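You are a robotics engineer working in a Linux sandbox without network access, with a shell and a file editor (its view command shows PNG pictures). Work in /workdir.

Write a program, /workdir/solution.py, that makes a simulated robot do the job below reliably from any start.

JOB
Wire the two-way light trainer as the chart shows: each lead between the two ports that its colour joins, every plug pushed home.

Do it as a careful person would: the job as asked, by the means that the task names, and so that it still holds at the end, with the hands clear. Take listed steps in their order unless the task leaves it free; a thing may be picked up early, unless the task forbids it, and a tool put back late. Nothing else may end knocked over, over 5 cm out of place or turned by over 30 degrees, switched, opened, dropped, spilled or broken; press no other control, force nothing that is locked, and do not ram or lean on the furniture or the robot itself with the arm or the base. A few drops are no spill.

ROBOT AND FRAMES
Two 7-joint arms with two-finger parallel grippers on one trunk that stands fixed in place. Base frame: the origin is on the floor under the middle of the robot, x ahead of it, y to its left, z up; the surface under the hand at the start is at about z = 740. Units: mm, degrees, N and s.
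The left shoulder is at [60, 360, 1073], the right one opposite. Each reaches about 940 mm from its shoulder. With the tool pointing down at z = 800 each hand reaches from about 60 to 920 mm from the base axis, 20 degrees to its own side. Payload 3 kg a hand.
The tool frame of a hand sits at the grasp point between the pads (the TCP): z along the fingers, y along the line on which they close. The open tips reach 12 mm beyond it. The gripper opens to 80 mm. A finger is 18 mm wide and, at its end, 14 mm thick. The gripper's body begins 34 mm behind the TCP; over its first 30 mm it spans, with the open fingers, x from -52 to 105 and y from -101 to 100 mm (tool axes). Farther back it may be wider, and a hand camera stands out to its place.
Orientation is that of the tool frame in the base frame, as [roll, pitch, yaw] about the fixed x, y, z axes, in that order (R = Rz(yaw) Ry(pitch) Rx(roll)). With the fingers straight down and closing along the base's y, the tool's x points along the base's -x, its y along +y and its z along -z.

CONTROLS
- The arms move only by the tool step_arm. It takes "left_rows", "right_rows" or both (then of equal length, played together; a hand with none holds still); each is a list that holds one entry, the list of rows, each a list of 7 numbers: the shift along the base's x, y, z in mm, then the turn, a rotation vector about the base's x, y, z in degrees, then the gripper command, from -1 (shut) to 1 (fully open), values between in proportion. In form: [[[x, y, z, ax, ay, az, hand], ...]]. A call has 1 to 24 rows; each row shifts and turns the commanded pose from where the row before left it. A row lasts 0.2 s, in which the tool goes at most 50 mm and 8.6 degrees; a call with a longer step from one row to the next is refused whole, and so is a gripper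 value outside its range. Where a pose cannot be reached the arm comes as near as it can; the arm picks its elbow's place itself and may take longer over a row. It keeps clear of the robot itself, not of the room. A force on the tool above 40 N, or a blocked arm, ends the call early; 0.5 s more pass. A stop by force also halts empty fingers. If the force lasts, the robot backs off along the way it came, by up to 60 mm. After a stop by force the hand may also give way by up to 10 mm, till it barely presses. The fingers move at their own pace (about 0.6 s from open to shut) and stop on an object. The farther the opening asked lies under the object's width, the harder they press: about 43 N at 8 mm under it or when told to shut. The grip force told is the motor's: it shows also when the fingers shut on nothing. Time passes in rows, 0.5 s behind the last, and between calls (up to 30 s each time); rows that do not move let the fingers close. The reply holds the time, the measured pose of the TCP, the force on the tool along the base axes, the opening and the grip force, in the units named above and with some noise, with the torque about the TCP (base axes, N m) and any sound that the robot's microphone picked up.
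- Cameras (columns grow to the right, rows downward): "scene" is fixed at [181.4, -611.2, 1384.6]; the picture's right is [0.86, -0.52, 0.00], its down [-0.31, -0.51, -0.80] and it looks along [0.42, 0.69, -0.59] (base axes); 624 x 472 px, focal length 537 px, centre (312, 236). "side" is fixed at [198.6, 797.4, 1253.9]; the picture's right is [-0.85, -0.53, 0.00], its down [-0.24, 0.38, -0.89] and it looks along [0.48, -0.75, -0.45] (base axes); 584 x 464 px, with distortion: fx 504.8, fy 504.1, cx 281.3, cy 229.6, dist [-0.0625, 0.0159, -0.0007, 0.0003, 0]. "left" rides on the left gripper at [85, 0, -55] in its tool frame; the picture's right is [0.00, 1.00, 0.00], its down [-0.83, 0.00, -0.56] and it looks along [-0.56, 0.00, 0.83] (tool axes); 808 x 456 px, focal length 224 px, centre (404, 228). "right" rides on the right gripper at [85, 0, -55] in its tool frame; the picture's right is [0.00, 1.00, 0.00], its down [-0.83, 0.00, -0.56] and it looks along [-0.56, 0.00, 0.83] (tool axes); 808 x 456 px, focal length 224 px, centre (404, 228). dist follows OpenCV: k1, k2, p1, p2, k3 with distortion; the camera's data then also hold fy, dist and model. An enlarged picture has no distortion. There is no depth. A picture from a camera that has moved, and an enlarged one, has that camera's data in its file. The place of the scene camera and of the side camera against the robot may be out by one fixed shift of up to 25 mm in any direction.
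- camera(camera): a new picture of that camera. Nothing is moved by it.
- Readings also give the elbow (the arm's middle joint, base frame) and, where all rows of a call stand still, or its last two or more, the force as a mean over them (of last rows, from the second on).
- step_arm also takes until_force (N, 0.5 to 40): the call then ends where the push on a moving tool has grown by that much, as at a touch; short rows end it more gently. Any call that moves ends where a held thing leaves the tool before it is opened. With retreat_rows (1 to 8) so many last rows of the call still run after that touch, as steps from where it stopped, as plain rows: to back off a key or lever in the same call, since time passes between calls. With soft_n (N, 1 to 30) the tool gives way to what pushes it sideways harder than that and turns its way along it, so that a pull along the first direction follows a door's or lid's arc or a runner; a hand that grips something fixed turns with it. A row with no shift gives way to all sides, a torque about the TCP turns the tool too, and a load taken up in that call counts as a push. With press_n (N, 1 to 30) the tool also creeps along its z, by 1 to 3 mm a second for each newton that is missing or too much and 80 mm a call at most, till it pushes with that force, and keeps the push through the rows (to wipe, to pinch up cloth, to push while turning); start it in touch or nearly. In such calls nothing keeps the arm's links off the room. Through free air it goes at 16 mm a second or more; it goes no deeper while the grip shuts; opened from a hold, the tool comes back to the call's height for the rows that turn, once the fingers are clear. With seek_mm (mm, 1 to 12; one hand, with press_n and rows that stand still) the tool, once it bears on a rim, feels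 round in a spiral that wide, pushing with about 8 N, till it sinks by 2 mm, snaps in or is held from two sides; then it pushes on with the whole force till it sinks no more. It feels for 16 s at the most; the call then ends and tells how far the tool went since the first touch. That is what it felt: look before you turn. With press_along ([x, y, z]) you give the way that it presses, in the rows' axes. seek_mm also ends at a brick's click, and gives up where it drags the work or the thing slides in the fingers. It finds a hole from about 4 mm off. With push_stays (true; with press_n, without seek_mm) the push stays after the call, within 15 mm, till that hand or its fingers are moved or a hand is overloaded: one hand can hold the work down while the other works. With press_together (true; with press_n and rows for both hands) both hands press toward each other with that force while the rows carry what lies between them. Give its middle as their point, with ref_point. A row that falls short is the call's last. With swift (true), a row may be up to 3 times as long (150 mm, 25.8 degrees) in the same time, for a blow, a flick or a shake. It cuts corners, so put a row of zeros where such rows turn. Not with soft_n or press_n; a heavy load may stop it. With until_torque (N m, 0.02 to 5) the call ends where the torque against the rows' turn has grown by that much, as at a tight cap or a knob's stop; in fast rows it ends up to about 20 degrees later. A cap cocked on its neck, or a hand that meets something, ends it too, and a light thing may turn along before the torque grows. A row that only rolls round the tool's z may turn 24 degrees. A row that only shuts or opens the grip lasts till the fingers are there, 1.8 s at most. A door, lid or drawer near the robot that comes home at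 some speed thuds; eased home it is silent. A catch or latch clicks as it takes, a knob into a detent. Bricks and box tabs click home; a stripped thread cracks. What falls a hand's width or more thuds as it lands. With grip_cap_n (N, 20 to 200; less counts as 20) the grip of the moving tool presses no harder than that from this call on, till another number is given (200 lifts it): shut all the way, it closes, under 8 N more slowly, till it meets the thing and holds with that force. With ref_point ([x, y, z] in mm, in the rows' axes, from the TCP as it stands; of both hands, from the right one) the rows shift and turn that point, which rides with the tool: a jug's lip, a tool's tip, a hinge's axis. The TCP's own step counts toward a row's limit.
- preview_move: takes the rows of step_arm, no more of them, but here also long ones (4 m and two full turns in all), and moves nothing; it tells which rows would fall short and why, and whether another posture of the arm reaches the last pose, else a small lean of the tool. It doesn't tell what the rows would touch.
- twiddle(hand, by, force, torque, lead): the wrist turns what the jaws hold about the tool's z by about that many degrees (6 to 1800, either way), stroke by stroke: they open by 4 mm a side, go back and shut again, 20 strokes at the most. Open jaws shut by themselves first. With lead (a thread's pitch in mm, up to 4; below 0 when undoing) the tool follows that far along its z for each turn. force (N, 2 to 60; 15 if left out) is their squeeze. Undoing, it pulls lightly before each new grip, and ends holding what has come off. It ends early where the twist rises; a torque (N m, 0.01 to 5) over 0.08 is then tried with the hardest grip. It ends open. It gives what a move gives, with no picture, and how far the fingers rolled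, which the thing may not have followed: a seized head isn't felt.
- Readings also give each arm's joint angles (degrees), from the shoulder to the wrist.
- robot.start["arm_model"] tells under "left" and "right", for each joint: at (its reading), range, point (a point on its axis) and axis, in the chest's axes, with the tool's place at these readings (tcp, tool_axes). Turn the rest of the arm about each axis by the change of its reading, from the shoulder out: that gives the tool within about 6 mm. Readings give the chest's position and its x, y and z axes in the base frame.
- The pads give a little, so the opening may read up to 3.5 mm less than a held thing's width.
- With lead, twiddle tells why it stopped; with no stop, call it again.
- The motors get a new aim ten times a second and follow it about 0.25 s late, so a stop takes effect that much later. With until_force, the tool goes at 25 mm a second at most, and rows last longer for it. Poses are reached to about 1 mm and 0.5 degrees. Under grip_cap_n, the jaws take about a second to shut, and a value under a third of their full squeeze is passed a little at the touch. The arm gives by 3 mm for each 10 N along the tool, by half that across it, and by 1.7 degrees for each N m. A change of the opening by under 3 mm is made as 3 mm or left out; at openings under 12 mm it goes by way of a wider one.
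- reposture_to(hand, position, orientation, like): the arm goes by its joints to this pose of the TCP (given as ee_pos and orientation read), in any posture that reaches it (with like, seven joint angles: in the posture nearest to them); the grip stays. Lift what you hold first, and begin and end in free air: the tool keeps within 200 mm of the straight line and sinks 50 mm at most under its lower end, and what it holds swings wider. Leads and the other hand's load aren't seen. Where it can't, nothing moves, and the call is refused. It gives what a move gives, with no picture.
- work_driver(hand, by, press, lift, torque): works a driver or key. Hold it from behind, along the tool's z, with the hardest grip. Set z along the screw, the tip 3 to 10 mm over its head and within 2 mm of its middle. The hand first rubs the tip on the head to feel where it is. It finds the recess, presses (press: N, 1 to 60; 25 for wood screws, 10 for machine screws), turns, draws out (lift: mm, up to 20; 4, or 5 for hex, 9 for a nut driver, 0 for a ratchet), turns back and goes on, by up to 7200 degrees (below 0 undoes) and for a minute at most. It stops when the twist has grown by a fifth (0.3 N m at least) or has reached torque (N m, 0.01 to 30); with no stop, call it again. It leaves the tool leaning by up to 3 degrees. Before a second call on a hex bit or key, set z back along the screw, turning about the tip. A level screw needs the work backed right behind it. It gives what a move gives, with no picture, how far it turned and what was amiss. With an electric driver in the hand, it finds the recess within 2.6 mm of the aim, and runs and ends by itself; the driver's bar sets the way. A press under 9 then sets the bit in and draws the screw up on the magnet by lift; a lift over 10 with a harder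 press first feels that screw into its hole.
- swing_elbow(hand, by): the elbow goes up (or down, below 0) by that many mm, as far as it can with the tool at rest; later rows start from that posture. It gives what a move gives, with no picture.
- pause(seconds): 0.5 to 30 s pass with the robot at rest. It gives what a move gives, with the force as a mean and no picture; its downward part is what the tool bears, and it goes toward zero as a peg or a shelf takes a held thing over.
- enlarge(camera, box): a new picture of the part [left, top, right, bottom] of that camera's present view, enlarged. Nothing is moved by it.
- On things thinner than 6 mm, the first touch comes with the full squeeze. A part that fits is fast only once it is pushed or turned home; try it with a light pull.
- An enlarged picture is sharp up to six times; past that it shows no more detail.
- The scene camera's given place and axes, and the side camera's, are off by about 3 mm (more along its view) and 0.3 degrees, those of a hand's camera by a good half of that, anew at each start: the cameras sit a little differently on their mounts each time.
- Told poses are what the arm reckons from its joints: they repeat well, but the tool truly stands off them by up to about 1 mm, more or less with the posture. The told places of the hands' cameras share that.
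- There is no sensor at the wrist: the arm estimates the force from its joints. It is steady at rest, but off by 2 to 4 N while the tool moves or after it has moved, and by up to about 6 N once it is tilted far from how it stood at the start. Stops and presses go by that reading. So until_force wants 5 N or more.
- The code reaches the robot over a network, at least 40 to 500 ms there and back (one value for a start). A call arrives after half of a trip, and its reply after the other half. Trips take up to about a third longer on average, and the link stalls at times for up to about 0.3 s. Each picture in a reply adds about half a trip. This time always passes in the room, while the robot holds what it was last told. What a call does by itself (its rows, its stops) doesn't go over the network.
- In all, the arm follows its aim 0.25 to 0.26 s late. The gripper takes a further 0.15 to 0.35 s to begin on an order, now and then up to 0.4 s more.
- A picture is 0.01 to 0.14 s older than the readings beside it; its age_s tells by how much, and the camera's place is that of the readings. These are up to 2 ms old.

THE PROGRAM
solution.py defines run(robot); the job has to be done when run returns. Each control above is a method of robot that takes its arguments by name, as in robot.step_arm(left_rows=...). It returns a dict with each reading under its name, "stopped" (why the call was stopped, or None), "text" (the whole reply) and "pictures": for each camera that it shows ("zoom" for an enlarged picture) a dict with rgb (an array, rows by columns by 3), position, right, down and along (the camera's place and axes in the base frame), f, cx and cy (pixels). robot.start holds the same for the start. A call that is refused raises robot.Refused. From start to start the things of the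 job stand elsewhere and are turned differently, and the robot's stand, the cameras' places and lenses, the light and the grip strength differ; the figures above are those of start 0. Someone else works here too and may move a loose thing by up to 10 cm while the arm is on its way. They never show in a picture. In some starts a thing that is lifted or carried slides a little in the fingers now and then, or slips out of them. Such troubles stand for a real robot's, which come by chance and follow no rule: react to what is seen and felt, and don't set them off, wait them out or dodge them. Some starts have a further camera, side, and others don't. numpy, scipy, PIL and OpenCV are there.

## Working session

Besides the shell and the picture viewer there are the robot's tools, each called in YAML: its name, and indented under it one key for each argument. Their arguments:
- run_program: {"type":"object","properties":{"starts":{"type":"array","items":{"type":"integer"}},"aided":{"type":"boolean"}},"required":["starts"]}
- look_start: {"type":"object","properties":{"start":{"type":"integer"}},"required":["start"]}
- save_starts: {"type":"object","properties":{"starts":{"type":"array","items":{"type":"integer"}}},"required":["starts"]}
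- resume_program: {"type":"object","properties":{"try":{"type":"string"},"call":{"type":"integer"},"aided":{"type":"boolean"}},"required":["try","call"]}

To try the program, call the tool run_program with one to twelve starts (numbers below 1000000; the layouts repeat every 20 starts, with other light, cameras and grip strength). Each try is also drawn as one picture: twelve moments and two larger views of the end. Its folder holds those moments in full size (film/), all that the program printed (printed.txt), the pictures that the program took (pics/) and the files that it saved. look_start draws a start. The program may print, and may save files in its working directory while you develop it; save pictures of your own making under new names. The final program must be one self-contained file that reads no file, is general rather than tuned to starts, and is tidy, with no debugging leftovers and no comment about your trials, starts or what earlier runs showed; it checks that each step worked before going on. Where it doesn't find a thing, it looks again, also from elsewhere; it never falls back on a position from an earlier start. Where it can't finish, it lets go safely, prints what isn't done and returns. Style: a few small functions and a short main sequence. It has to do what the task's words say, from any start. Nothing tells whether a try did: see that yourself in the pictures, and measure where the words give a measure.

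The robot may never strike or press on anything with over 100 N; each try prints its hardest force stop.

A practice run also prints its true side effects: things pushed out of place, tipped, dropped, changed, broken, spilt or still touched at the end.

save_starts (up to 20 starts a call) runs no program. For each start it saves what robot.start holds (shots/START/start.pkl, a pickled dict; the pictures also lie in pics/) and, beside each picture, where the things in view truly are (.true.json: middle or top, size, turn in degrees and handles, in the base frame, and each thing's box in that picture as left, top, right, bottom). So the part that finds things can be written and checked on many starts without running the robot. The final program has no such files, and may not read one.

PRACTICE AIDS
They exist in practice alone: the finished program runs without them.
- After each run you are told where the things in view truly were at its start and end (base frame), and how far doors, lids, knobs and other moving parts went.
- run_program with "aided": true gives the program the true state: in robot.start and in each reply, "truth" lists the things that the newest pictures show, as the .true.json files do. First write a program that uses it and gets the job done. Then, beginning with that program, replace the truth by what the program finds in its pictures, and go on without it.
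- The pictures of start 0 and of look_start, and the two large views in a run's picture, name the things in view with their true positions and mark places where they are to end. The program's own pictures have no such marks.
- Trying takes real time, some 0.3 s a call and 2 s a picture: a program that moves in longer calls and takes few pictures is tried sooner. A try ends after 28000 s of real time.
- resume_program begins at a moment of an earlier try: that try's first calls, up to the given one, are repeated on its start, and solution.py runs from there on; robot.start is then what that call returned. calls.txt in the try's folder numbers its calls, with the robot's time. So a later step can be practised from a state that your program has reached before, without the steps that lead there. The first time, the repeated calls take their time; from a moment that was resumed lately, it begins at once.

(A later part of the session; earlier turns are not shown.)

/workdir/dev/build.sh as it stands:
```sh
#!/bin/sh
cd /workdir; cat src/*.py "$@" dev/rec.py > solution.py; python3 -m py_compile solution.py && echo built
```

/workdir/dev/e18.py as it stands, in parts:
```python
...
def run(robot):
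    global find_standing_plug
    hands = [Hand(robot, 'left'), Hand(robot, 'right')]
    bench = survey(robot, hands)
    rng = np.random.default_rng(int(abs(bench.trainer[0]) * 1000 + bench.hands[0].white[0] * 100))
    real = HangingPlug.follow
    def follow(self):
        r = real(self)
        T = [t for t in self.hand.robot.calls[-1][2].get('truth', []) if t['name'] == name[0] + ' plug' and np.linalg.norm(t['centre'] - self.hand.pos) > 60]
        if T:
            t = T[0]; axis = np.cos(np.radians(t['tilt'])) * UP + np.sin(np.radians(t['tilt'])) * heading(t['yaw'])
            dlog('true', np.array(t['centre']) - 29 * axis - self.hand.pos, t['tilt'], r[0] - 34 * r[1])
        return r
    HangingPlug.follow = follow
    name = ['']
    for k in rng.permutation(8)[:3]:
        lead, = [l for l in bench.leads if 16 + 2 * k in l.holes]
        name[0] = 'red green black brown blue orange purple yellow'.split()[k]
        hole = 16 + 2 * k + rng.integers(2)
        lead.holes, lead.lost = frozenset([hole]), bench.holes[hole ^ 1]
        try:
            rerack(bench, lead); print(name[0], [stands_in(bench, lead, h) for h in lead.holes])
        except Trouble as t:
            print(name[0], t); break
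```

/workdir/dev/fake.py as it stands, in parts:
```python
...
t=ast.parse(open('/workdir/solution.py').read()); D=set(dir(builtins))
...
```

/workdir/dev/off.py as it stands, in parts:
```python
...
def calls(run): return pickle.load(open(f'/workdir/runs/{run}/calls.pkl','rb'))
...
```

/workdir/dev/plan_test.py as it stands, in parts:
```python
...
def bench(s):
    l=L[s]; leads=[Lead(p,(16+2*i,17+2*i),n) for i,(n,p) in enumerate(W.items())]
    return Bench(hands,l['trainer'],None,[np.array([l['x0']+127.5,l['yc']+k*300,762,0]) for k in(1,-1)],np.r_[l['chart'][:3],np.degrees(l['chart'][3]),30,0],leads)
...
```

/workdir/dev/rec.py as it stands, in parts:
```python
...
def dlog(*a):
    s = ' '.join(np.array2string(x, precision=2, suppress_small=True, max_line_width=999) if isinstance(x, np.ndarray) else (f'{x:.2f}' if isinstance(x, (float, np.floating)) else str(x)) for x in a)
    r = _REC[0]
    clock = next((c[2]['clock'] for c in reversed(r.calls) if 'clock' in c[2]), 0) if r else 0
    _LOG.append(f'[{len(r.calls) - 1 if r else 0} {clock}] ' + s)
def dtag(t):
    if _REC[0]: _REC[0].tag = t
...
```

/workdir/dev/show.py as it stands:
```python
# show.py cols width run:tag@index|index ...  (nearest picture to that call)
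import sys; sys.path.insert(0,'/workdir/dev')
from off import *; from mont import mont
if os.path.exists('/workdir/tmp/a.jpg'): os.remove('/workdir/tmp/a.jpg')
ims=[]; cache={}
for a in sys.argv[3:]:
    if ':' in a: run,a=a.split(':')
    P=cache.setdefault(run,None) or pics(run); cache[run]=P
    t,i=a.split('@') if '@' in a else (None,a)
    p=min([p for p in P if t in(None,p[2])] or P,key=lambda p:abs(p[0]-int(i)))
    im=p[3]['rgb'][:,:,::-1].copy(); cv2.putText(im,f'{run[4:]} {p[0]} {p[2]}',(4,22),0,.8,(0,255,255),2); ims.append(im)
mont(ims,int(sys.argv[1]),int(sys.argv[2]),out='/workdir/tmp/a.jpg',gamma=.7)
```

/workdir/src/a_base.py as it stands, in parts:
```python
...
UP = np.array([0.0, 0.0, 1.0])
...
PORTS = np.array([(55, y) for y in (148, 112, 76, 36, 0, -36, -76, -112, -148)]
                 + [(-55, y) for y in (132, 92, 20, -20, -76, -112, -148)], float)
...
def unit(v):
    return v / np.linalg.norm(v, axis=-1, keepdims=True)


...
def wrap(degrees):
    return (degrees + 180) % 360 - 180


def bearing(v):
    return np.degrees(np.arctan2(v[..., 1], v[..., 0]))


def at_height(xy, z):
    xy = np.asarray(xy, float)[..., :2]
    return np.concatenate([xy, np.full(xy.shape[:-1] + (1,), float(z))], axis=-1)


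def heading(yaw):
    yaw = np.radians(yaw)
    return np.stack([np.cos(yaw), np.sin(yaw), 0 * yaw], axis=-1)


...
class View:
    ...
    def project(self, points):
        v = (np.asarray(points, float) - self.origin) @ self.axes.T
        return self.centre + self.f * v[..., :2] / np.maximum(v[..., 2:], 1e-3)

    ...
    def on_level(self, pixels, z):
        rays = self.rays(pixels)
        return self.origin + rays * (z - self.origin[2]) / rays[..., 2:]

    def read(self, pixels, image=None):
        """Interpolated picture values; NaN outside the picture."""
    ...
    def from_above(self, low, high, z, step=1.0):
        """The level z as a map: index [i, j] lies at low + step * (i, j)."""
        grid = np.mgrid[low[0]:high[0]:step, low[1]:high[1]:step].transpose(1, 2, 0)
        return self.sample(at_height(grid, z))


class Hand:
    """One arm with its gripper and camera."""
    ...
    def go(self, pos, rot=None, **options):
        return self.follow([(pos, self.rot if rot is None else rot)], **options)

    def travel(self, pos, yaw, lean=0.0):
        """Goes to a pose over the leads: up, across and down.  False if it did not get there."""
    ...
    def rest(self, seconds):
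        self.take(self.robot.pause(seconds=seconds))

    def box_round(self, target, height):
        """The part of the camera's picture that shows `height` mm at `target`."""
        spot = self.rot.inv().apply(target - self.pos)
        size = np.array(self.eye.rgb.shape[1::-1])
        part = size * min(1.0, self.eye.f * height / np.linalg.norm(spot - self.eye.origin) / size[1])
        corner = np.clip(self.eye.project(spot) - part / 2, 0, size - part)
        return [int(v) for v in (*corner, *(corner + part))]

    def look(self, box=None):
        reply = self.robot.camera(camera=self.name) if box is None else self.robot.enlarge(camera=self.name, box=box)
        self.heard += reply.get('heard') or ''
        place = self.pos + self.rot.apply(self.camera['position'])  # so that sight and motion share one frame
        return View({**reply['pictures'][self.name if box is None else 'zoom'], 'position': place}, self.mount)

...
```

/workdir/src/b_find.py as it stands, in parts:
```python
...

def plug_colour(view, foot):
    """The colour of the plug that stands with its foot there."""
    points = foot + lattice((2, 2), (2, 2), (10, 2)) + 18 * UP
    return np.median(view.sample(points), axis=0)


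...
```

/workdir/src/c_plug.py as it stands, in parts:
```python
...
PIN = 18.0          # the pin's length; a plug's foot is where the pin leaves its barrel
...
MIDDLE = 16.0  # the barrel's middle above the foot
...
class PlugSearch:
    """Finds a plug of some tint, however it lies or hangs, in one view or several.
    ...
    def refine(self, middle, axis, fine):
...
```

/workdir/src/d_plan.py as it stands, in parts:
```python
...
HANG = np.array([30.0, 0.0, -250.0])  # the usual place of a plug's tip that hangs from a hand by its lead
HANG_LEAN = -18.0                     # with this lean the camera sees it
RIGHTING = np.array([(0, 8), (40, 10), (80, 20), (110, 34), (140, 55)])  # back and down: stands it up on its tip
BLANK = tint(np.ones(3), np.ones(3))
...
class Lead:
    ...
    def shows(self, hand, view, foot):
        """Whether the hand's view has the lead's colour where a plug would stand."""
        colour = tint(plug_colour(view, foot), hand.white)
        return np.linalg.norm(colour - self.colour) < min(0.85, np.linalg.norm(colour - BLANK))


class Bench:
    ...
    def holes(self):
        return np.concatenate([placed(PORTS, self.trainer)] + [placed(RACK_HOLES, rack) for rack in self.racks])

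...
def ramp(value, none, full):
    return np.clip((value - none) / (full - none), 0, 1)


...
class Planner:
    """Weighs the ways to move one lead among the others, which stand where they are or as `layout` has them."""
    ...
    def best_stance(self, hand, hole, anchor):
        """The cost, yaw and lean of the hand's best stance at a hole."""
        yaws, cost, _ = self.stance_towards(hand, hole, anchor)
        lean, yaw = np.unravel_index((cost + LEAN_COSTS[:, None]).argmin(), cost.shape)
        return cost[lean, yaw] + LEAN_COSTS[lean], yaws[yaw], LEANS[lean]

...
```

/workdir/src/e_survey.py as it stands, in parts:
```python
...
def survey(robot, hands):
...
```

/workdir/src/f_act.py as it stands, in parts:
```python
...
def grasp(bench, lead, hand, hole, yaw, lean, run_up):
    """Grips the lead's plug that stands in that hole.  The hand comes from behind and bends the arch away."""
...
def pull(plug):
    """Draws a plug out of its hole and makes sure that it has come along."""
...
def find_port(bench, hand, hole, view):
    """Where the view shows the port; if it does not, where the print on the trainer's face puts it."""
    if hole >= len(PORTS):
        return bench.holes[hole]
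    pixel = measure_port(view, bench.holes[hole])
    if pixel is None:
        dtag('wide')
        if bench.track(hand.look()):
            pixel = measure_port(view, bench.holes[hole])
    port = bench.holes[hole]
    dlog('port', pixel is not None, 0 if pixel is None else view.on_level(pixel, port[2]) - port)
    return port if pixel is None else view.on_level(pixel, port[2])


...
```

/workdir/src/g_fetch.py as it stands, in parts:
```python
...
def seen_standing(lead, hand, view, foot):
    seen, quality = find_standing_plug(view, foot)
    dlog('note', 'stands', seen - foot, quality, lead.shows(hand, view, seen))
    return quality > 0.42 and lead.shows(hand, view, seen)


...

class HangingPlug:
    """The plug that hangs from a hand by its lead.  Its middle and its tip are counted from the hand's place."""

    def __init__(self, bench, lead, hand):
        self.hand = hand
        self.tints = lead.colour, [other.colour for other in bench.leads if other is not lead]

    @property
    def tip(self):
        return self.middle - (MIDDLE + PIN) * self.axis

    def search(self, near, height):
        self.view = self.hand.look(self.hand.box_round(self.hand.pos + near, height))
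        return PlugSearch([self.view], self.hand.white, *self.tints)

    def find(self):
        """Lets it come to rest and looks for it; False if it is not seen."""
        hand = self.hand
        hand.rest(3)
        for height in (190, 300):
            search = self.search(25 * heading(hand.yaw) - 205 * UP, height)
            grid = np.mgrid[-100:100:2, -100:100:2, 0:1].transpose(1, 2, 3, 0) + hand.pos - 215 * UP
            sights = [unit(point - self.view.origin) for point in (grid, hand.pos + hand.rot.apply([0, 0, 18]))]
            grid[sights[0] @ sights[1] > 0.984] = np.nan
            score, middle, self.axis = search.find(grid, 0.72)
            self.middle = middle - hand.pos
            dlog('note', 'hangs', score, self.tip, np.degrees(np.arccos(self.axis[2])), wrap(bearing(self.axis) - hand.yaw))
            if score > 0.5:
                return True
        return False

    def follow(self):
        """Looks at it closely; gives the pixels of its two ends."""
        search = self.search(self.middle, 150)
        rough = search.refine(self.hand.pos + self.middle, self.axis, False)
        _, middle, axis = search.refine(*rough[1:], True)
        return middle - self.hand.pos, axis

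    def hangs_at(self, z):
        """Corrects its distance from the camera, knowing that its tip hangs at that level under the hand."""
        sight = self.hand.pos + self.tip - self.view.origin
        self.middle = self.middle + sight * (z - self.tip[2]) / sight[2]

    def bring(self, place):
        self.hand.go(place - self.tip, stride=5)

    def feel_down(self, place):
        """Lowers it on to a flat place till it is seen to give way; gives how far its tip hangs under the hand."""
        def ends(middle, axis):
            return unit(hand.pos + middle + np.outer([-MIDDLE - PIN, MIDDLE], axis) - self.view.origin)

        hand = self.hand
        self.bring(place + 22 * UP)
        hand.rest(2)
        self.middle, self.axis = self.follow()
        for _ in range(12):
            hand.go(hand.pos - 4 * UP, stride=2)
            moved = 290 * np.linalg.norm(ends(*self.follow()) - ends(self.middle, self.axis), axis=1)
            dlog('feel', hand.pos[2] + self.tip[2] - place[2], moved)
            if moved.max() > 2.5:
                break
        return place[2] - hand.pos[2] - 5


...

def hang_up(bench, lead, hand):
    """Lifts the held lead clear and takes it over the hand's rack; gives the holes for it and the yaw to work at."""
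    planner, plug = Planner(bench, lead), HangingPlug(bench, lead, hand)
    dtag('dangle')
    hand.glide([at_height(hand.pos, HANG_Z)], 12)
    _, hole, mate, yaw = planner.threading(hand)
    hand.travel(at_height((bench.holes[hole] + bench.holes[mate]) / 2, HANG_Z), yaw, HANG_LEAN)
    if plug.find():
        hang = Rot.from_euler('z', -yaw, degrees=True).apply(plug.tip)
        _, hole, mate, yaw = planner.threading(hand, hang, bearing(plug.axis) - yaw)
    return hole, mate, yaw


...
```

```bash
cd /workdir && export OMP_NUM_THREADS=1 && python - <<'E'
p='src/b_find.py'; s=open(p).read()
s=s.replace('''def plug_colour(view, foot):''','''def measure_hole(view, place):
    """Where the view shows a rack's hole, within 4 mm of `place`; that place itself unless the hole shows whole."""
    grey = view.from_above(place[:2] - 7, place[:2] + 7, place[2], 0.25).mean(axis=2)
    dark = np.argwhere(grey < 0.45 * np.median(grey)) * 0.25 - 7
    whole = 190 < len(dark) < 360 and dark.std(axis=0).max() < 1.35
    return place + at_height(dark.mean(axis=0), 0) if whole else place


def plug_colour(view, foot):''')
open(p,'w').write(s)
p='src/f_act.py'; s=open(p).read()
s=s.replace('''    if hole >= len(PORTS):
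        return bench.holes[hole]
''','''    if hole >= len(PORTS):
        return measure_hole(view, bench.holes[hole])
''')
open(p,'w').write(s)

p='src/g_fetch.py'; s=open(p).read()
a=s.index("class HangingPlug:"); b=s.index("def hang_up(")
s=s[:a]+'''class HangingPlug:
    """The plug that hangs from a hand by its lead.  Its middle and its tip are counted from the hand's place."""

    def __init__(self, bench, lead, hand):
        self.hand = hand
        self.tints = lead.colour, [other.colour for other in bench.leads if other is not lead]

    @property
    def tip(self):
        return self.middle - (MIDDLE + PIN) * self.axis

    def oddness(self, middle, axis):
        """How unlikely a pose is: it hangs near the plumb line, and its top leans away from that."""
        out = (middle - self.hand.pos) * [1, 1, 0]
        far = np.linalg.norm(out, axis=-1, keepdims=True)
        usual = unit(UP + 0.3 * out / np.maximum(far, 15))
        return 0.05 * np.log1p(np.square((axis - usual) / 0.09).sum(axis=-1)) + 0.4 * ramp(far[..., 0], 60, 140)

    def search(self, near, height):
        self.view = self.hand.look(self.hand.box_round(self.hand.pos + near, height))
        return PlugSearch([self.view], self.hand.white, *self.tints, self.oddness)

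    def find(self):
        """Lets it come to rest and looks for it; False if it is not seen."""
        hand = self.hand
        hand.rest(3)
        for height in (190, 300):
            search = self.search(25 * heading(hand.yaw) - 205 * UP, height)
            grid = np.mgrid[-100:100:2, -100:100:2, 0:1].transpose(1, 2, 3, 0) + hand.pos - 215 * UP
            sights = [unit(point - self.view.origin) for point in (grid, hand.pos + hand.rot.apply([0, 0, 18]))]
            grid[sights[0] @ sights[1] > 0.984] = np.nan
            score, middle, self.axis = search.find(grid)
            self.middle = middle - hand.pos
            dlog('note', 'hangs', score, self.tip, np.degrees(np.arccos(self.axis[2])), wrap(bearing(self.axis) - hand.yaw))
            if score > 0.45:
                return True
        return False

    def follow(self):
        """Takes its pose from a close look."""
        search = self.search(self.middle - 10 * self.axis, 100)
        _, middle, axis = search.refine(self.hand.pos + self.middle, self.axis, False)
        _, middle, self.axis = search.refine(middle, axis, True)
        self.middle = middle - self.hand.pos

    def set_down(self, hole, sink):
        """Sets its tip down on the rack, just short of the hole as seen from the side that it leans to.

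        The hand goes `sink` mm lower than that needs.  Gives the way that the plug leans, or None if it keeps missing.
        """
        hand = self.hand
        hand.go(hole + 14 * UP + 6 * unit(self.axis * [1, 1, 0]) - self.tip, stride=5)
        hand.rest(3)
        self.follow()
        slant = bearing(self.axis)
        frame = heading(np.array([slant, slant + 90]))
        low = hole + 4 * frame[0] - sink * UP - self.tip
        for _ in range(6):
            dtag('rest')
            hand.follow([(at_height(hand.pos, low[2] + sink + 9), hand.rot), (low + (sink + 9) * UP, hand.rot)], stride=2)
            hand.rest(3)
            dtag('hop')
            hand.go(low, stride=2)
            self.follow()
            hole = measure_hole(self.view, hole)
            miss = frame @ (self.view.on_level(self.view.project(hand.pos + self.tip), hole[2]) - hole) - [2.5, 0]
            dlog('note', 'hop', miss, (hand.pos + self.tip - hole)[2], np.degrees(np.arccos(self.axis[2])))
            if abs(miss[0]) < 3 and abs(miss[1]) < 1:
                return slant
            low = low - 0.8 * miss @ frame
        return None


def thread(bench, lead, hand, hole, mate, yaw):
    """Lowers the plug that hangs from the hand into a rack's hole and stands it up there; False if that fails."""
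    plug, foot = HangingPlug(bench, lead, hand), bench.holes[hole]
    for sink in (7, 12, 3, 7):
        dtag('hang')
        hand.travel((foot + bench.holes[mate]) / 2 + 60 * UP - HANG[0] * heading(yaw) - HANG[2] * UP, yaw, HANG_LEAN)
        slant = plug.set_down(foot, sink) if plug.find() else None
        if slant is not None:
            arc = [(hand.pos - back * heading(slant) - down * UP, hand.rot) for back, down in RIGHTING]
            dtag('right')
            hand.follow(arc[:3], stride=4); hand.look(hand.box_round(foot + MIDDLE * UP, 110))
            hand.follow(arc[3:], stride=4)
            if seen_standing(lead, hand, hand.look(hand.box_round(foot + MIDDLE * UP, 110)), foot):
                return True
            hand.follow(arc[::-1], stride=8)
        hand.go(hand.pos + 40 * UP, stride=8)
    return False


'''+s[b:]
s=s.replace("return quality > 0.42 and lead.shows(hand, view, seen)","return quality > 0.5 and np.linalg.norm(seen - foot) < 3.5 and lead.shows(hand, view, seen)")
open(p,'w').write(s)
p='src/d_plan.py'; s=open(p).read()
s=s.replace("[(0, 8), (40, 10), (80, 20), (110, 34), (140, 55)]","[(0, 0), (20, 0), (45, 4), (80, 14), (110, 28), (140, 49)]")
open(p,'w').write(s)
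p='dev/e18.py'; s=open(p).read()
a=s.index("    def follow(self):"); b=s.index("    HangingPlug.follow = follow")
s=s[:a]+'''    def follow(self):
        real(self)
        T = [t for t in self.hand.robot.calls[-1][2].get('truth', []) if t['name'] == name[0] + ' plug' and np.linalg.norm(t['centre'] - self.hand.pos) > 60]
        if T: dlog('true', T[0]['centre'] - self.hand.pos, T[0]['tilt'], self.hand.pos + self.middle - 5 * self.axis - T[0]['centre'])
        if not swings:
            for k in range(6):
                real(self); swings.append(self.view.project(self.hand.pos + self.tip) / 4.6)
            dlog('swing', (np.array(swings) - np.mean(swings, axis=0)).T.round(1).ravel())
    swings = []
'''+s[b:]
s=s.replace("        hole = 16","        swings.clear()\n        hole = 16")
open(p,'w').write(s)
E
dev/build.sh dev/e18.py && python dev/fake.py
```

```text
built
undefined set()
attrs {'fun'}
unused set()
```

run_program:
  starts: [0,1,12,5]
  aided: true

```text
start 0: the program ran to its end; ended at 362 s after 157 calls; force stops 0; side effects: none; picture: runs/036_start0/film.png
truly, at the start (base frame, mm): red lead middle [524.0, 354.0, 850.0]; red plug middle [524.0, 419.0, 773.0], turned -90.0 degrees; red plug middle [524.0, 289.0, 773.0], turned -90.0 degrees; green lead middle [609.0, 354.0, 850.0]; green plug middle [609.0, 419.0, 773.0], turned -90.0 degrees; green plug middle [609.0, 289.0, 773.0], turned -90.0 degrees; black lead middle [694.0, 354.0, 850.0]; black plug middle [694.0, 419.0, 773.0], turned -90.0 degrees; black plug middle [694.0, 289.0, 773.0], turned -90.0 degrees; brown lead middle [779.0, 354.0, 850.0]; brown plug middle [779.0, 419.0, 773.0], turned -90.0 degrees; brown plug middle [779.0, 289.0,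 773.0], turned -90.0 degrees; blue lead middle [524.0, -246.0, 850.0]; blue plug middle [524.0, -181.0, 773.0], turned -90.0 degrees; blue plug middle [524.0, -311.0, 773.0], turned -90.0 degrees; orange lead middle [609.0, -246.0, 850.0]
truly, at the end (base frame, mm): red lead middle [530.0, 360.0, 848.0]; red plug middle [524.0, 420.0, 773.0], turned -86.0 degrees; red plug middle [524.0, 289.0, 773.0], turned -90.0 degrees; green lead middle [620.0, 279.0, 764.0]; green plug middle [590.0, 364.0, 768.0], turned -118.0 degrees; green plug middle [568.0, 280.0, 768.0], turned 140.0 degrees; black lead middle [694.0, 354.0, 850.0]; black plug middle [694.0, 419.0, 773.0], turned -90.0 degrees; black plug middle [694.0, 289.0, 773.0], turned -90.0 degrees; brown lead middle [779.0, 354.0, 850.0]; brown plug middle [779.0, 419.0, 773.0], turned -90.0 degrees; brown plug middle [779.0, 289.0, 773.0], turned -90.0 degrees; blue lead middle [524.0, -246.0, 850.0]; blue plug middle [524.0, -181.0, 773.0], turned -90.0 degrees; blue plug middle [524.0, -311.0, 773.0], turned -90.0 degrees; orange lead middle [609.0, -246.0, 850.0]
green the lead did not go into the rack

start 1: the program ran to its end; ended at 450 s after 189 calls; force stops 0; side effects: none; picture: runs/036_start1/film.png
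truly, at the start (base frame, mm): red lead middle [424.0, 154.0, 850.0]; red plug middle [424.0, 219.0, 773.0], turned -90.0 degrees; red plug middle [424.0, 89.0, 773.0], turned -90.0 degrees; green lead middle [509.0, 154.0, 850.0]; green plug middle [509.0, 219.0, 773.0], turned -90.0 degrees; green plug middle [509.0, 89.0, 773.0], turned -90.0 degrees; black lead middle [594.0, 154.0, 850.0]; black plug middle [594.0, 219.0, 773.0], turned -90.0 degrees; black plug middle [594.0, 89.0, 773.0], turned -90.0 degrees; brown lead middle [679.0, 154.0, 850.0]; brown plug middle [679.0, 219.0, 773.0], turned -90.0 degrees; brown plug middle [679.0, 89.0, 773.0], turned -90.0 degrees; blue lead middle [424.0, -446.0, 850.0]; blue plug middle [424.0, -381.0, 773.0], turned -90.0 degrees; blue plug middle [424.0, -511.0, 773.0], turned -90.0 degrees; orange lead middle [509.0, -446.0, 850.0]
truly, at the end (base frame, mm): red lead middle [437.0, 156.0, 847.0]; red plug middle [424.0, 219.0, 773.0], turned -74.0 degrees; red plug middle [425.0, 88.0, 773.0], turned -98.0 degrees; green lead middle [499.0, 100.0, 767.0]; green plug middle [576.0, 123.0, 768.0], turned 158.0 degrees; green plug middle [506.0, 201.0, 768.0], turned 117.0 degrees; black lead middle [600.0, 154.0, 839.0]; black plug middle [595.0, 220.0, 773.0], turned -80.0 degrees; black plug middle [595.0, 88.0, 773.0], turned -94.0 degrees; brown lead middle [679.0, 154.0, 850.0]; brown plug middle [679.0, 219.0, 773.0], turned -90.0 degrees; brown plug middle [679.0, 89.0, 773.0], turned -90.0 degrees; blue lead middle [424.0, -446.0, 850.0]; blue plug middle [424.0, -381.0, 773.0], turned -90.0 degrees; blue plug middle [424.0, -511.0, 773.0], turned -90.0 degrees; orange lead middle [509.0, -446.0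, 850.0]
green the lead did not go into the rack

start 12: the program ran to its end; ended at 966 s after 394 calls; force stops 0; side effects: none; picture: runs/036_start12/film.png
truly, at the start (base frame, mm): red lead middle [624.0, 254.0, 850.0]; red plug middle [624.0, 319.0, 773.0], turned -90.0 degrees; red plug middle [624.0, 189.0, 773.0], turned -90.0 degrees; green lead middle [709.0, 254.0, 850.0]; green plug middle [709.0, 319.0, 773.0], turned -90.0 degrees; green plug middle [709.0, 189.0, 773.0], turned -90.0 degrees; black lead middle [794.0, 254.0, 850.0]; black plug middle [794.0, 319.0, 773.0], turned -90.0 degrees; black plug middle [794.0, 189.0, 773.0], turned -90.0 degrees; brown lead middle [879.0, 254.0, 850.0]; brown plug middle [879.0, 319.0, 773.0], turned -90.0 degrees; brown plug middle [879.0, 189.0, 773.0], turned -90.0 degrees; blue lead middle [624.0, -346.0, 850.0]; blue plug middle [624.0, -281.0, 773.0], turned -90.0 degrees; blue plug middle [624.0, -411.0, 773.0], turned -90.0 degrees; orange lead middle [709.0, -346.0, 850.0]
truly, at the end (base frame, mm): red lead middle [671.0, 319.0, 760.0]; red plug middle [613.0, 359.0, 755.0], turned -3.0 degrees; red plug middle [613.0, 240.0, 768.0], turned -83.0 degrees; green lead middle [697.0, 333.0, 760.0]; green plug middle [754.0, 364.0, 754.0], turned 159.0 degrees; green plug middle [730.0, 230.0, 768.0], turned -122.0 degrees; black lead middle [789.0, 249.0, 849.0]; black plug middle [793.0, 320.0, 773.0], turned -88.0 degrees; black plug middle [794.0, 188.0, 773.0], turned -87.0 degrees; brown lead middle [879.0, 254.0, 850.0]; brown plug middle [879.0, 319.0, 773.0], turned -90.0 degrees; brown plug middle [879.0, 189.0, 773.0], turned -90.0 degrees; blue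 lead middle [585.0, -298.0, 751.0]; blue plug middle [638.0, -379.0, 768.0], turned 81.0 degrees; blue plug middle [643.0, -252.0, 763.0], turned 8.0 degrees; orange lead middle [709.0, -340.0, 850.0]
blue [False, False]
red [False, False]
green the lead did not go into the rack

start 5: the program ran to its end; ended at 339 s after 154 calls; force stops 0; side effects: none; picture: runs/036_start5/film.png
truly, at the start (base frame, mm): red lead middle [574.0, 204.0, 850.0]; red plug middle [574.0, 269.0, 773.0], turned -90.0 degrees; red plug middle [574.0, 139.0, 773.0], turned -90.0 degrees; green lead middle [659.0, 204.0, 850.0]; green plug middle [659.0, 269.0, 773.0], turned -90.0 degrees; green plug middle [659.0, 139.0, 773.0], turned -90.0 degrees; black lead middle [744.0, 204.0, 850.0]; black plug middle [744.0, 269.0, 773.0], turned -90.0 degrees; black plug middle [744.0, 139.0, 773.0], turned -90.0 degrees; brown lead middle [829.0, 204.0, 850.0]; brown plug middle [829.0, 269.0, 773.0], turned -90.0 degrees; brown plug middle [829.0, 139.0, 773.0], turned -90.0 degrees; blue lead middle [574.0, -396.0, 850.0]; blue plug middle [574.0, -331.0, 773.0], turned -90.0 degrees; blue plug middle [574.0, -461.0, 773.0], turned -90.0 degrees; orange lead middle [659.0, -396.0, 850.0]
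truly, at the end (base frame, mm): red lead middle [574.0, 204.0, 850.0]; red plug middle [574.0, 269.0, 773.0], turned -90.0 degrees; red plug middle [574.0, 139.0, 773.0], turned -90.0 degrees; green lead middle [659.0, 204.0, 850.0]; green plug middle [659.0, 269.0, 773.0], turned -90.0 degrees; green plug middle [659.0, 139.0, 773.0], turned -90.0 degrees; black lead middle [744.0, 204.0, 850.0]; black plug middle [744.0, 269.0, 773.0], turned -90.0 degrees; black plug middle [744.0, 139.0, 773.0], turned -90.0 degrees; brown lead middle [829.0, 204.0, 850.0]; brown plug middle [829.0, 269.0, 773.0], turned -90.0 degrees; brown plug middle [829.0, 139.0, 773.0], turned -90.0 degrees; blue lead middle [574.0, -396.0, 850.0]; blue plug middle [574.0, -331.0, 773.0], turned -90.0 degrees; blue plug middle [574.0, -461.0, 773.0], turned -90.0 degrees; orange lead middle [659.0, -396.0, 850.0]
purple the lead did not go into the rack
```

```bash
cd /workdir; for s in 0 1 5 12; do echo == $s; sed -n '/MOVE/,$p' runs/036_start$s/log.txt | grep -v "fit\|enter\|grip\|stand \[" | sed 's/note //; s/  */ /g' | cut -c1-90 | head -42; done
```

```text
== 0
[25 45.8] MOVE SUPPLY E - LAMP E left [18 18 19] [74. 0. 4.]
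[28 51.6] straight [-16.4 -0.2 30.8 118.8 4.8 61.4 85.6] None
[40 82.2] hangs 1.19 [ -3.85 21.18 -249.05] 16.41 -2.07
[43 90.1] hangs 1.23 [ -4.18 21.86 -250.56] 16.76 -1.98
[46 101.5] true [ -4.3 28.4 -217.9] 16 [ 0.49 0.24 -2.12]
[52 101.5] swing [-0. -0. 0. 0. 0. 0. -0. -0. 0. 0. 0. 0.]
[56 114.6] true [ -3.4 32.4 -212.9] 21 [ 0.15 -1.84 2.2 ]
[56 114.6] hop [ 4.39 -0.43] 2.23 17.56
[60 124.1] true [ -3.1 34.3 -213. ] 21 [ 0.15 -1.22 1.02]
[60 124.1] hop [1.71 0.17] 1.16 18.25
[65 135.2] stands [-7.6 -2.6 0. ] 0.36 True
[70 147.4] hangs 1.26 [ -4.4 21.9 -250.58] 16.68 -2.17
[73 158.8] true [ -3.8 28.4 -217.5] 16 [ 0.1 0.02 -1.73]
[77 167.6] true [ -4. 34.9 -208.7] 26 [ 0.73 0.93 -7.45]
[77 167.6] hop [11.68 -0.51] -9.77 1.08
[81 178.5] true [ -3.2 34. -211.9] 17 [-0.02 -0.07 -1.55]
[81 178.5] hop [-5.33 -0.3 ] -5.65 16.70
[85 188.9] true [ -4.9 30.1 -212.1] 19 [ 0.34 -0.78 -0.25]
[85 188.9] hop [-4.78 -0.44] -4.20 17.75
[89 199.3] true [ -3.6 33.2 -209. ] 26 [ 0.15 -3.59 5.19]
[89 199.3] hop [1.69 0.42] 4.52 19.46
[94 210.3] stands [0. 5. 0.] 0.71 True
[99 222.5] hangs 1.24 [ -4.21 22. -250.52] 16.69 -2.14
[102 233.5] true [ -3.9 28.2 -217.2] 16 [ 0.37 0.61 -2.73]
[106 241.3] true [ -3.6 30.6 -215.7] 17 [ 0.72 -0.1 -1.48]
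[106 241.3] hop [ 2.97 -1.05] -0.58 16.71
[110 250.0] true [ -4.1 32. -216.5] 16 [ 0.25 0.17 -2.54]
[110 250.0] hop [0.78 0.32] -1.68 16.40
[115 261.2] stands [0.4 8. 0. ] 0.72 True
[120 273.5] hangs 1.25 [ -4.17 22.15 -251.15] 17.10 -1.99
[123 284.2] true [ -3.7 28.1 -217.1] 16 [ 0.3 0.32 -2.13]
[127 292.4] true [ -3.9 32.4 -212.5] 21 [ 0.37 -1.24 1.29]
[127 292.4] hop [ 4.07 -0.35] 1.48 18.60
[131 301.7] true [ -3.5 34.9 -211.8] 22 [ 0.65 -3.1 2.73]
[131 301.7] hop [2.37 0.07] 2.76 17.57
[136 312.9] stands [-4. 1. 0.] 0.40 True
[140 333.2] carried 11.20 [ 1.2 0.7 -0.7] [ -1.2 17.3 7.9 126. 2.9 37.5 77.2]
== 1
[25 50.1] MOVE SUPPLY E - LAMP E left [18 18 19] [62. 0. 4.]
[28 56.8] straight [ 17.4 -2.9 20.9 122.1 5.9 60.2 97. ] None
[40 92.7] hangs 1.16 [ 13.4 -23.14 -280.65] 15.80 -3.16
[43 101.3] hangs 1.19 [ 14.2 -18.1 -284.13] 16.97 -0.03
[46 113.0] true [ 16.8 -22.2 -246.4] 16 [-1.8 1. 2.47]
[52 113.0] swing [-0. 0. 0. 0. 0. 0. -0.5 0.1 0.1 0.1 0.1 0.1]
[56 129.3] true [ 17.3 -27.1 -240. ] 27 [-2.38 4.19 9.3 ]
[56 129.3] hop [4.47 1.16] 7.76 16.87
[60 139.7] true [ 18.3 -30.1 -240. ] 26 [-2.82 3.99 9.32]
[60 139.7] hop [ 2.4 -0.55] 8.27 19.92
[65 151.7] stands [ 8. -7.6 0. ] 0.46 False
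[70 165.1] hangs 1.18 [ 15.35 -18.15 -284.02] 17.26 -1.65
[73 176.3] true [ 16.9 -22.3 -246.5] 16 [-1.62 0.97 2.53]
[77 187.0] true [ 18.7 -30.1 -234.4] 32 [ -1.71 -0.1 -12.47]
[77 187.0] hop [ 3.78 -0.98] -15.34 14.49
[81 198.1] true [ 17.7 -31.3 -234.4] 32 [-0.94 -1.67 -7. ]
[81 198.1] hop [7.54 1.05] -10.38 9.59
[85 209.6] true [ 16.8 -28. -236.1] 21 [-1.71 0.85 2.99]
[85 209.6] hop [-4.7 -0.55] -1.25 18.84
[89 221.0] true [ 17.9 -25.2 -236.7] 22 [-2.69 0.6 1.52]
[89 221.0] hop [-5.5 -0.54] -2.54 19.90
[93 232.3] true [ 18. -30.1 -233.5] 33 [-2. 0.55 -0.38]
[93 232.3] hop [6.68 1.26] -3.12 15.46
[97 243.7] true [ 17.3 -25.6 -236.8] 21 [-2.07 -0.31 0.45]
[97 243.7] hop [-5.05 0.1 ] -3.52 20.45
[101 251.8] hangs 1.19 [ 15.72 -18.42 -284.74] 17.29 -2.75
[104 262.8] true [ 17.4 -22.3 -246.9] 16 [-2.24 1.01 2.87]
[108 272.6] true [ 17.6 -26.3 -241. ] 24 [-2.77 2.65 7.13]
[108 272.6] hop [ 3.68 -0.38] 6.99 19.44
[112 281.9] true [ 16.8 -27.5 -242.2] 23 [-1.81 2.03 6.5 ]
[112 281.9] hop [2.41 0.66] 6.24 18.76
[117 294.0] stands [ 7.4 -8. 0. ] 0.42 True
[122 307.1] hangs 1.18 [ 14.64 -24.97 -287.19] 16.98 -0.38
[125 318.6] true [ 17. -21.9 -246.4] 16 [-1.78 -0.05 0.99]
[129 329.6] true [ 17.8 -27.5 -240.1] 26 [-2.87 4.7 10.06]
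[129 329.6] hop [4.8 0.8] 8.38 15.85
[133 339.7] true [ 18.3 -30.1 -240. ] 26 [-2.98 3.51 8.57]
[133 339.7] hop [ 2.44 -0.81] 7.56 20.22
[138 351.6] stands [ 2.2 -4. 0. ] 0.36 False
[142 373.9] carried 10.90 [0.1 0.8 0.5] [ 17. 5.8 0.9 143. -7.8 31.7 -79.4]
[152 387.4] upright 32.54 -12.10 [-0.8 2.2 2.4]
[162 401.7] upright 32.73 -12.10 [-0.6 0.4 5. ]
== 5
[25 45.4] MOVE LAMP L - UPSTAIRS COM right [28 28 29] [103. 0. 4.]
[38 79.5] hangs 1.22 [ 4.25 19.54 -253.14] 16.45 1.38
[41 87.9] hangs 1.29 [ 4.31 19.58 -254.01] 16.79 1.04
[50 99.0] swing [ 0. 0. 0. -0. 0. 0. 0.1 -0. -0.1 0.1 -0.1 -0.1]
[54 112.3] hop [-0.75 1.06] -7.15 17.46
[58 121.3] hop [1.22 0.87] -7.17 16.79
[63 132.4] stands [6.8 8. 0. ] 0.37 True
[68 144.4] hangs 1.29 [ 4.66 19.96 -254.66] 16.79 1.31
[75 164.9] hop [-0.3 0.6] -7.61 16.78
[80 175.7] stands [8. 3. 0.] 0.39 False
[85 187.9] hangs 1.29 [ 4.57 19.9 -254.62] 16.79 1.33
[92 207.7] hop [ 3.55 -0.89] 4.56 18.22
[96 216.3] hop [4.17 0.32] 4.42 17.16
[100 224.5] hop [0.59 0.39] 3.15 17.85
[105 235.1] stands [5.2 6.2 0. ] 0.42 True
[110 247.3] hangs 1.29 [ 4.74 19.9 -253.98] 16.45 1.28
[117 266.6] hop [0.15 0.58] -7.08 16.92
[122 277.4] stands [4.8 1. 0. ] 0.33 True
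[126 298.2] carried 11.20 [-0.8 -0.6 0. ] [ -17.4 37. 11.3 94. -13.9 49. -101.5]
[136 309.1] upright 15.30 -11.90 [-1.9 2.5 4. ]
== 12
[25 50.1] MOVE SUPPLY N - LAMP N right [24 24 25] [94. 0. 4.]
[39 90.1] hangs 1.05 [ 3.53 -25.14 -246.33] 16.83 0.25
[42 98.9] hangs 1.17 [ -0.07 -21.59 -246.15] 16.48 1.20
[45 110.7] true [ 1.5 -28.4 -213.8] 16 [-0.52 -0.56 -3.13]
[51 110.7] swing [ 0.1 0.1 0.4 -0.5 0.4 -0.4 0.4 0.2 0.3 -0.6 0.3 -0.5]
[55 125.4] true [ 1.1 -32. -211.3] 19 [ 0.13 0.84 -0.72]
[55 125.4] hop [4.62 0.71] -1.03 17.52
[59 135.2] true [ 1.1 -33.8 -211.3] 18 [ 0.05 0.99 -0.74]
[59 135.2] hop [ 2.59 -0.28] -1.10 17.18
[64 147.1] stands [ 0. -6. 0.] 0.74 True
[69 160.1] hangs 1.17 [ 0.27 -21.7 -246.31] 16.49 0.57
[72 172.2] true [ 1. -28.3 -214.6] 16 [-0.35 -1.22 -3.19]
[76 181.7] true [ 1.4 -33.3 -207.5] 23 [ -0.15 -1.37 -13. ]
[76 181.7] hop [2.91 1.46] -14.55 15.81
[80 192.5] true [ 2.2 -34.9 -207.4] 22 [-0.47 3.35 3.68]
[80 192.5] hop [ 3.78 -0.2 ] 2.43 17.87
[84 203.5] true [ 1.7 -35.9 -207.3] 22 [-0.71 2.94 3.45]
[84 203.5] hop [ 1.84 -0.64] 2.19 17.87
[89 215.6] stands [-3.6 1.4 0. ] 0.45 True
[94 228.4] hangs 1.16 [ 0.17 -21.27 -246.29] 16.51 0.15
[97 240.8] true [ 1. -28.4 -213.9] 16 [-0.44 -0.16 -3.28]
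[101 249.3] true [ 0.4 -30.8 -214.2] 16 [ 0.17 -0.84 -4.02]
[101 249.3] hop [4.19 0.52] -4.42 16.86
[105 258.7] true [ 0.3 -31.9 -214.4] 15 [ 0.14 -0.77 -3.3 ]
[105 258.7] hop [ 2.52 -0.01] -3.81 16.17
[110 270.6] stands [-2.8 0.6 0. ] 0.74 True
[111 277.9] carried 11.20 [-1.2 -1.5 0.8] [ -7.3 19.6 14.5 122.8 -1.6 38.9 80.9]
[130 312.1] stands [1. 4.4 0. ] 0.16 False
[132 315.4] stands [-1.4 4.2 0. ] 0.21 False
[134 320.3] stands [-3.2 -0.8 0. ] 0.18 False
[137 327.2] stands [-0.8 4.8 0. ] 0.17 False
[139 331.8] stands [2.6 7.2 0. ] 0.22 False
[141 335.1] stands [5.2 2.8 0. ] 0.25 False
[143 339.9] stands [3.2 4. 0. ] 0.19 False
[146 347.2] stands [2.8 4.6 0. ] 0.17 False
[146 347.2] MOVE FUSE OUT - METER IN left [17 17 16] [-103. 0. 4.]
[160 387.5] hangs 1.24 [ 3.31 -21.19 -246.4 ] 16.80 5.22
[163 395.9] hangs 1.17 [ 3.96 -20.9 -246.38] 16.77 3.20
[166 407.9] true [ 3.7 -27.6 -215.3] 16 [-0.03 -0.62 -1.21]
[172 407.9] swing [0. 0. 0. 0. 0. 0. 0. 0. 0. 0. 0. 0.]
[176 422.5] true [ 3.8 -32. -212.4] 20 [-0.36 2.21 3.15]
[176 422.5] hop [3.16 0.26] 0.57 17.46
```

```bash
cd /workdir && export OMP_NUM_THREADS=1 && python dev/show.py 6 320 036_start0:60 63 65 89 92 94 110 113 115 131 134 136 036_start12:59 62 64 105 108 110 036_start5:58 61 63 100 103 105
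```

```text
(no output)
```

View /workdir/tmp/a.jpg

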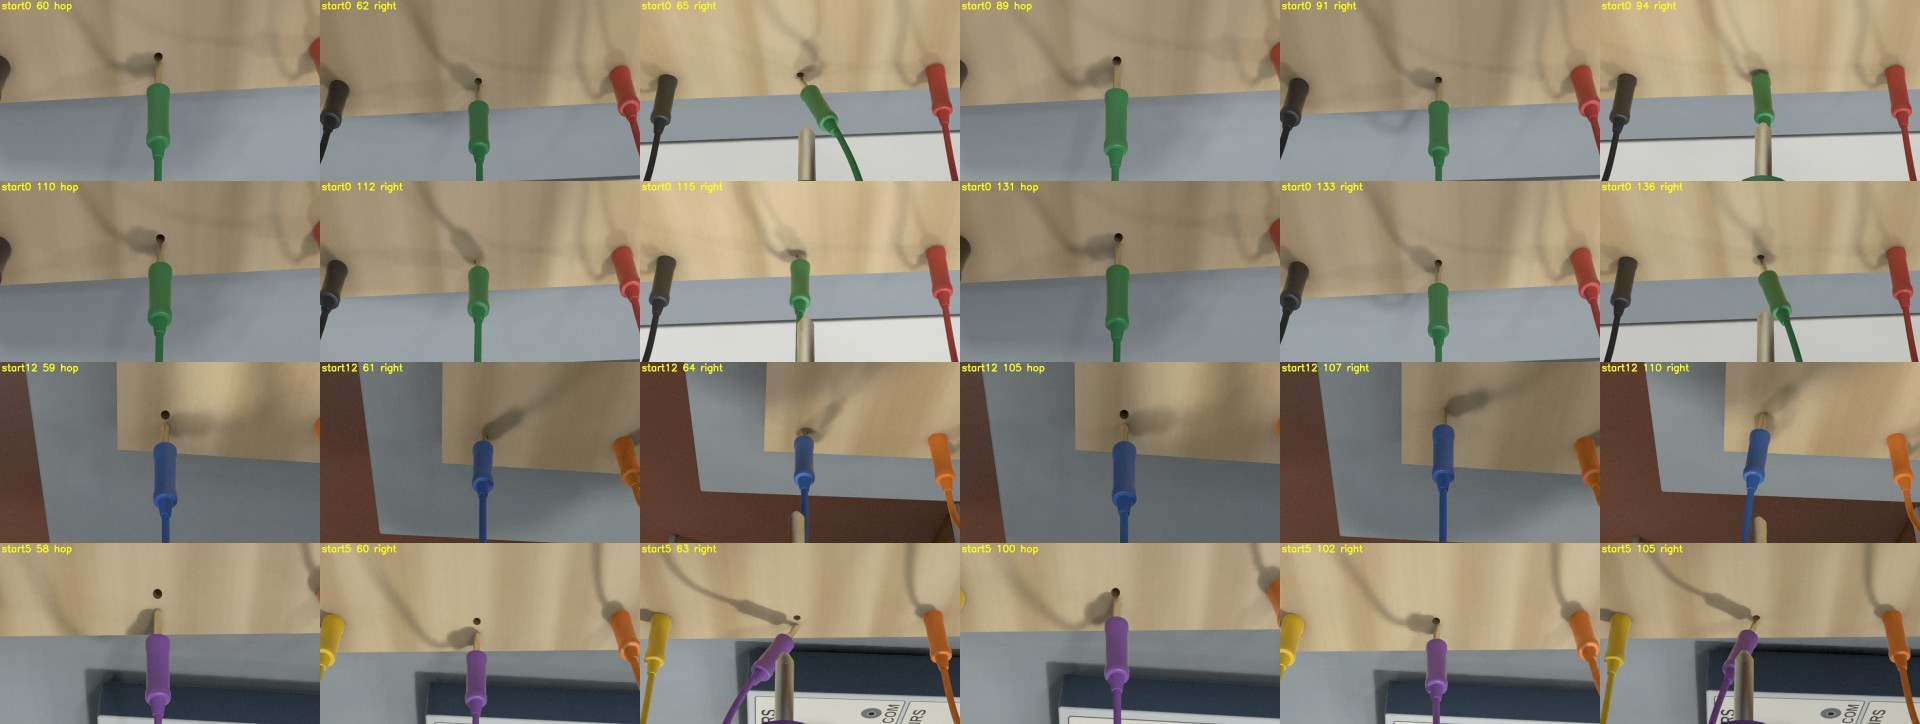

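```bash
cd /workdir && export OMP_NUM_THREADS=1 && cat > dev/e19.py <<'E'

# ---- dev: paths that stand a hanging plug up
def run(robot):
    hands = [Hand(robot, 'left'), Hand(robot, 'right')]
    bench = survey(robot, hands)
    rng = np.random.default_rng(int(abs(bench.trainer[0]) * 1000 + bench.hands[0].white[0] * 100))
    k = rng.integers(5); name = 'red green black brown blue'.split()[k]
    lead, = [l for l in bench.leads if 16 + 2 * k in l.holes]
    source = 16 + 2 * k + rng.integers(2); hand = hands[k // 4]
    _, yaw, lean = Planner(bench, lead).best_stance(hand, source, source ^ 1)
    dlog('MOVE', lead.name, hand.name, np.array([source, source, source]), np.array([yaw, 0, lean]).round())
    pull(grasp(bench, lead, hand, source, yaw, lean, 60)); lead.holes = frozenset()
    hole, mate, yaw = hang_up(bench, lead, hand)
    plug, foot = HangingPlug(bench, lead, hand), bench.holes[hole]
    def state():
        hand.look(hand.box_round(foot + MIDDLE * UP, 110))
        T = [t for t in robot.calls[-1][2].get('truth', []) if t['name'] == name + ' plug' and np.linalg.norm(t['centre'] - hand.pos) > 60]
        return '%.0f/%d' % (762 - T[0]['centre'][2] + 29 * np.cos(np.radians(T[0]['tilt'])), T[0]['tilt']) if T else '?'
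    hand.travel((foot + bench.holes[mate]) / 2 + 60 * UP - HANG[0] * heading(yaw) - HANG[2] * UP, yaw, HANG_LEAN)
    plug.find()
    paths = {'A': ((0, 4), (5, 4), (25, 10), (-5, 12), (25, 17), (0, 20), (25, 26), (10, 28)),
             'B': ((0, 4), (10, 5), (15, 10), (15, 16), (15, 28)),
             'C': ((0, 4), (25, 7), (0, 7), (35, 13), (5, 13), (35, 20), (15, 28))}
    for key in 'ABCABC':
        dtag('aim')
        hand.go(foot + 14 * UP + 6 * unit(plug.axis * [1, 1, 0]) - plug.tip, stride=5); hand.rest(3); plug.follow()
        foot = measure_hole(plug.view, foot)
        slant, tilt = bearing(plug.axis), np.degrees(np.arccos(plug.axis[2]))
        tip = plug.tip - 2 * unit(hand.pos + plug.tip - plug.view.origin)
        touch = foot + 0.5 * heading(slant) - tip
        hand.go(touch + 6 * UP, stride=2); hand.rest(2)
        out = []
        for n, (x, down) in enumerate(paths[key]):
            hand.go(touch - (n > 0) * (tilt / 0.37 + x) * heading(slant) - down * UP, stride=4 if n else 2)
            dtag('right'); out.append(state())
        dlog('note', 'path', key, '%.0f' % tilt, *out); print(name, key, out[-1], end='; ')
        hand.follow([(touch - 60 * heading(slant), hand.rot), (touch - 30 * heading(slant) + 20 * UP, hand.rot)], stride=6)
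E
dev/build.sh dev/e19.py
```

```text
built
```

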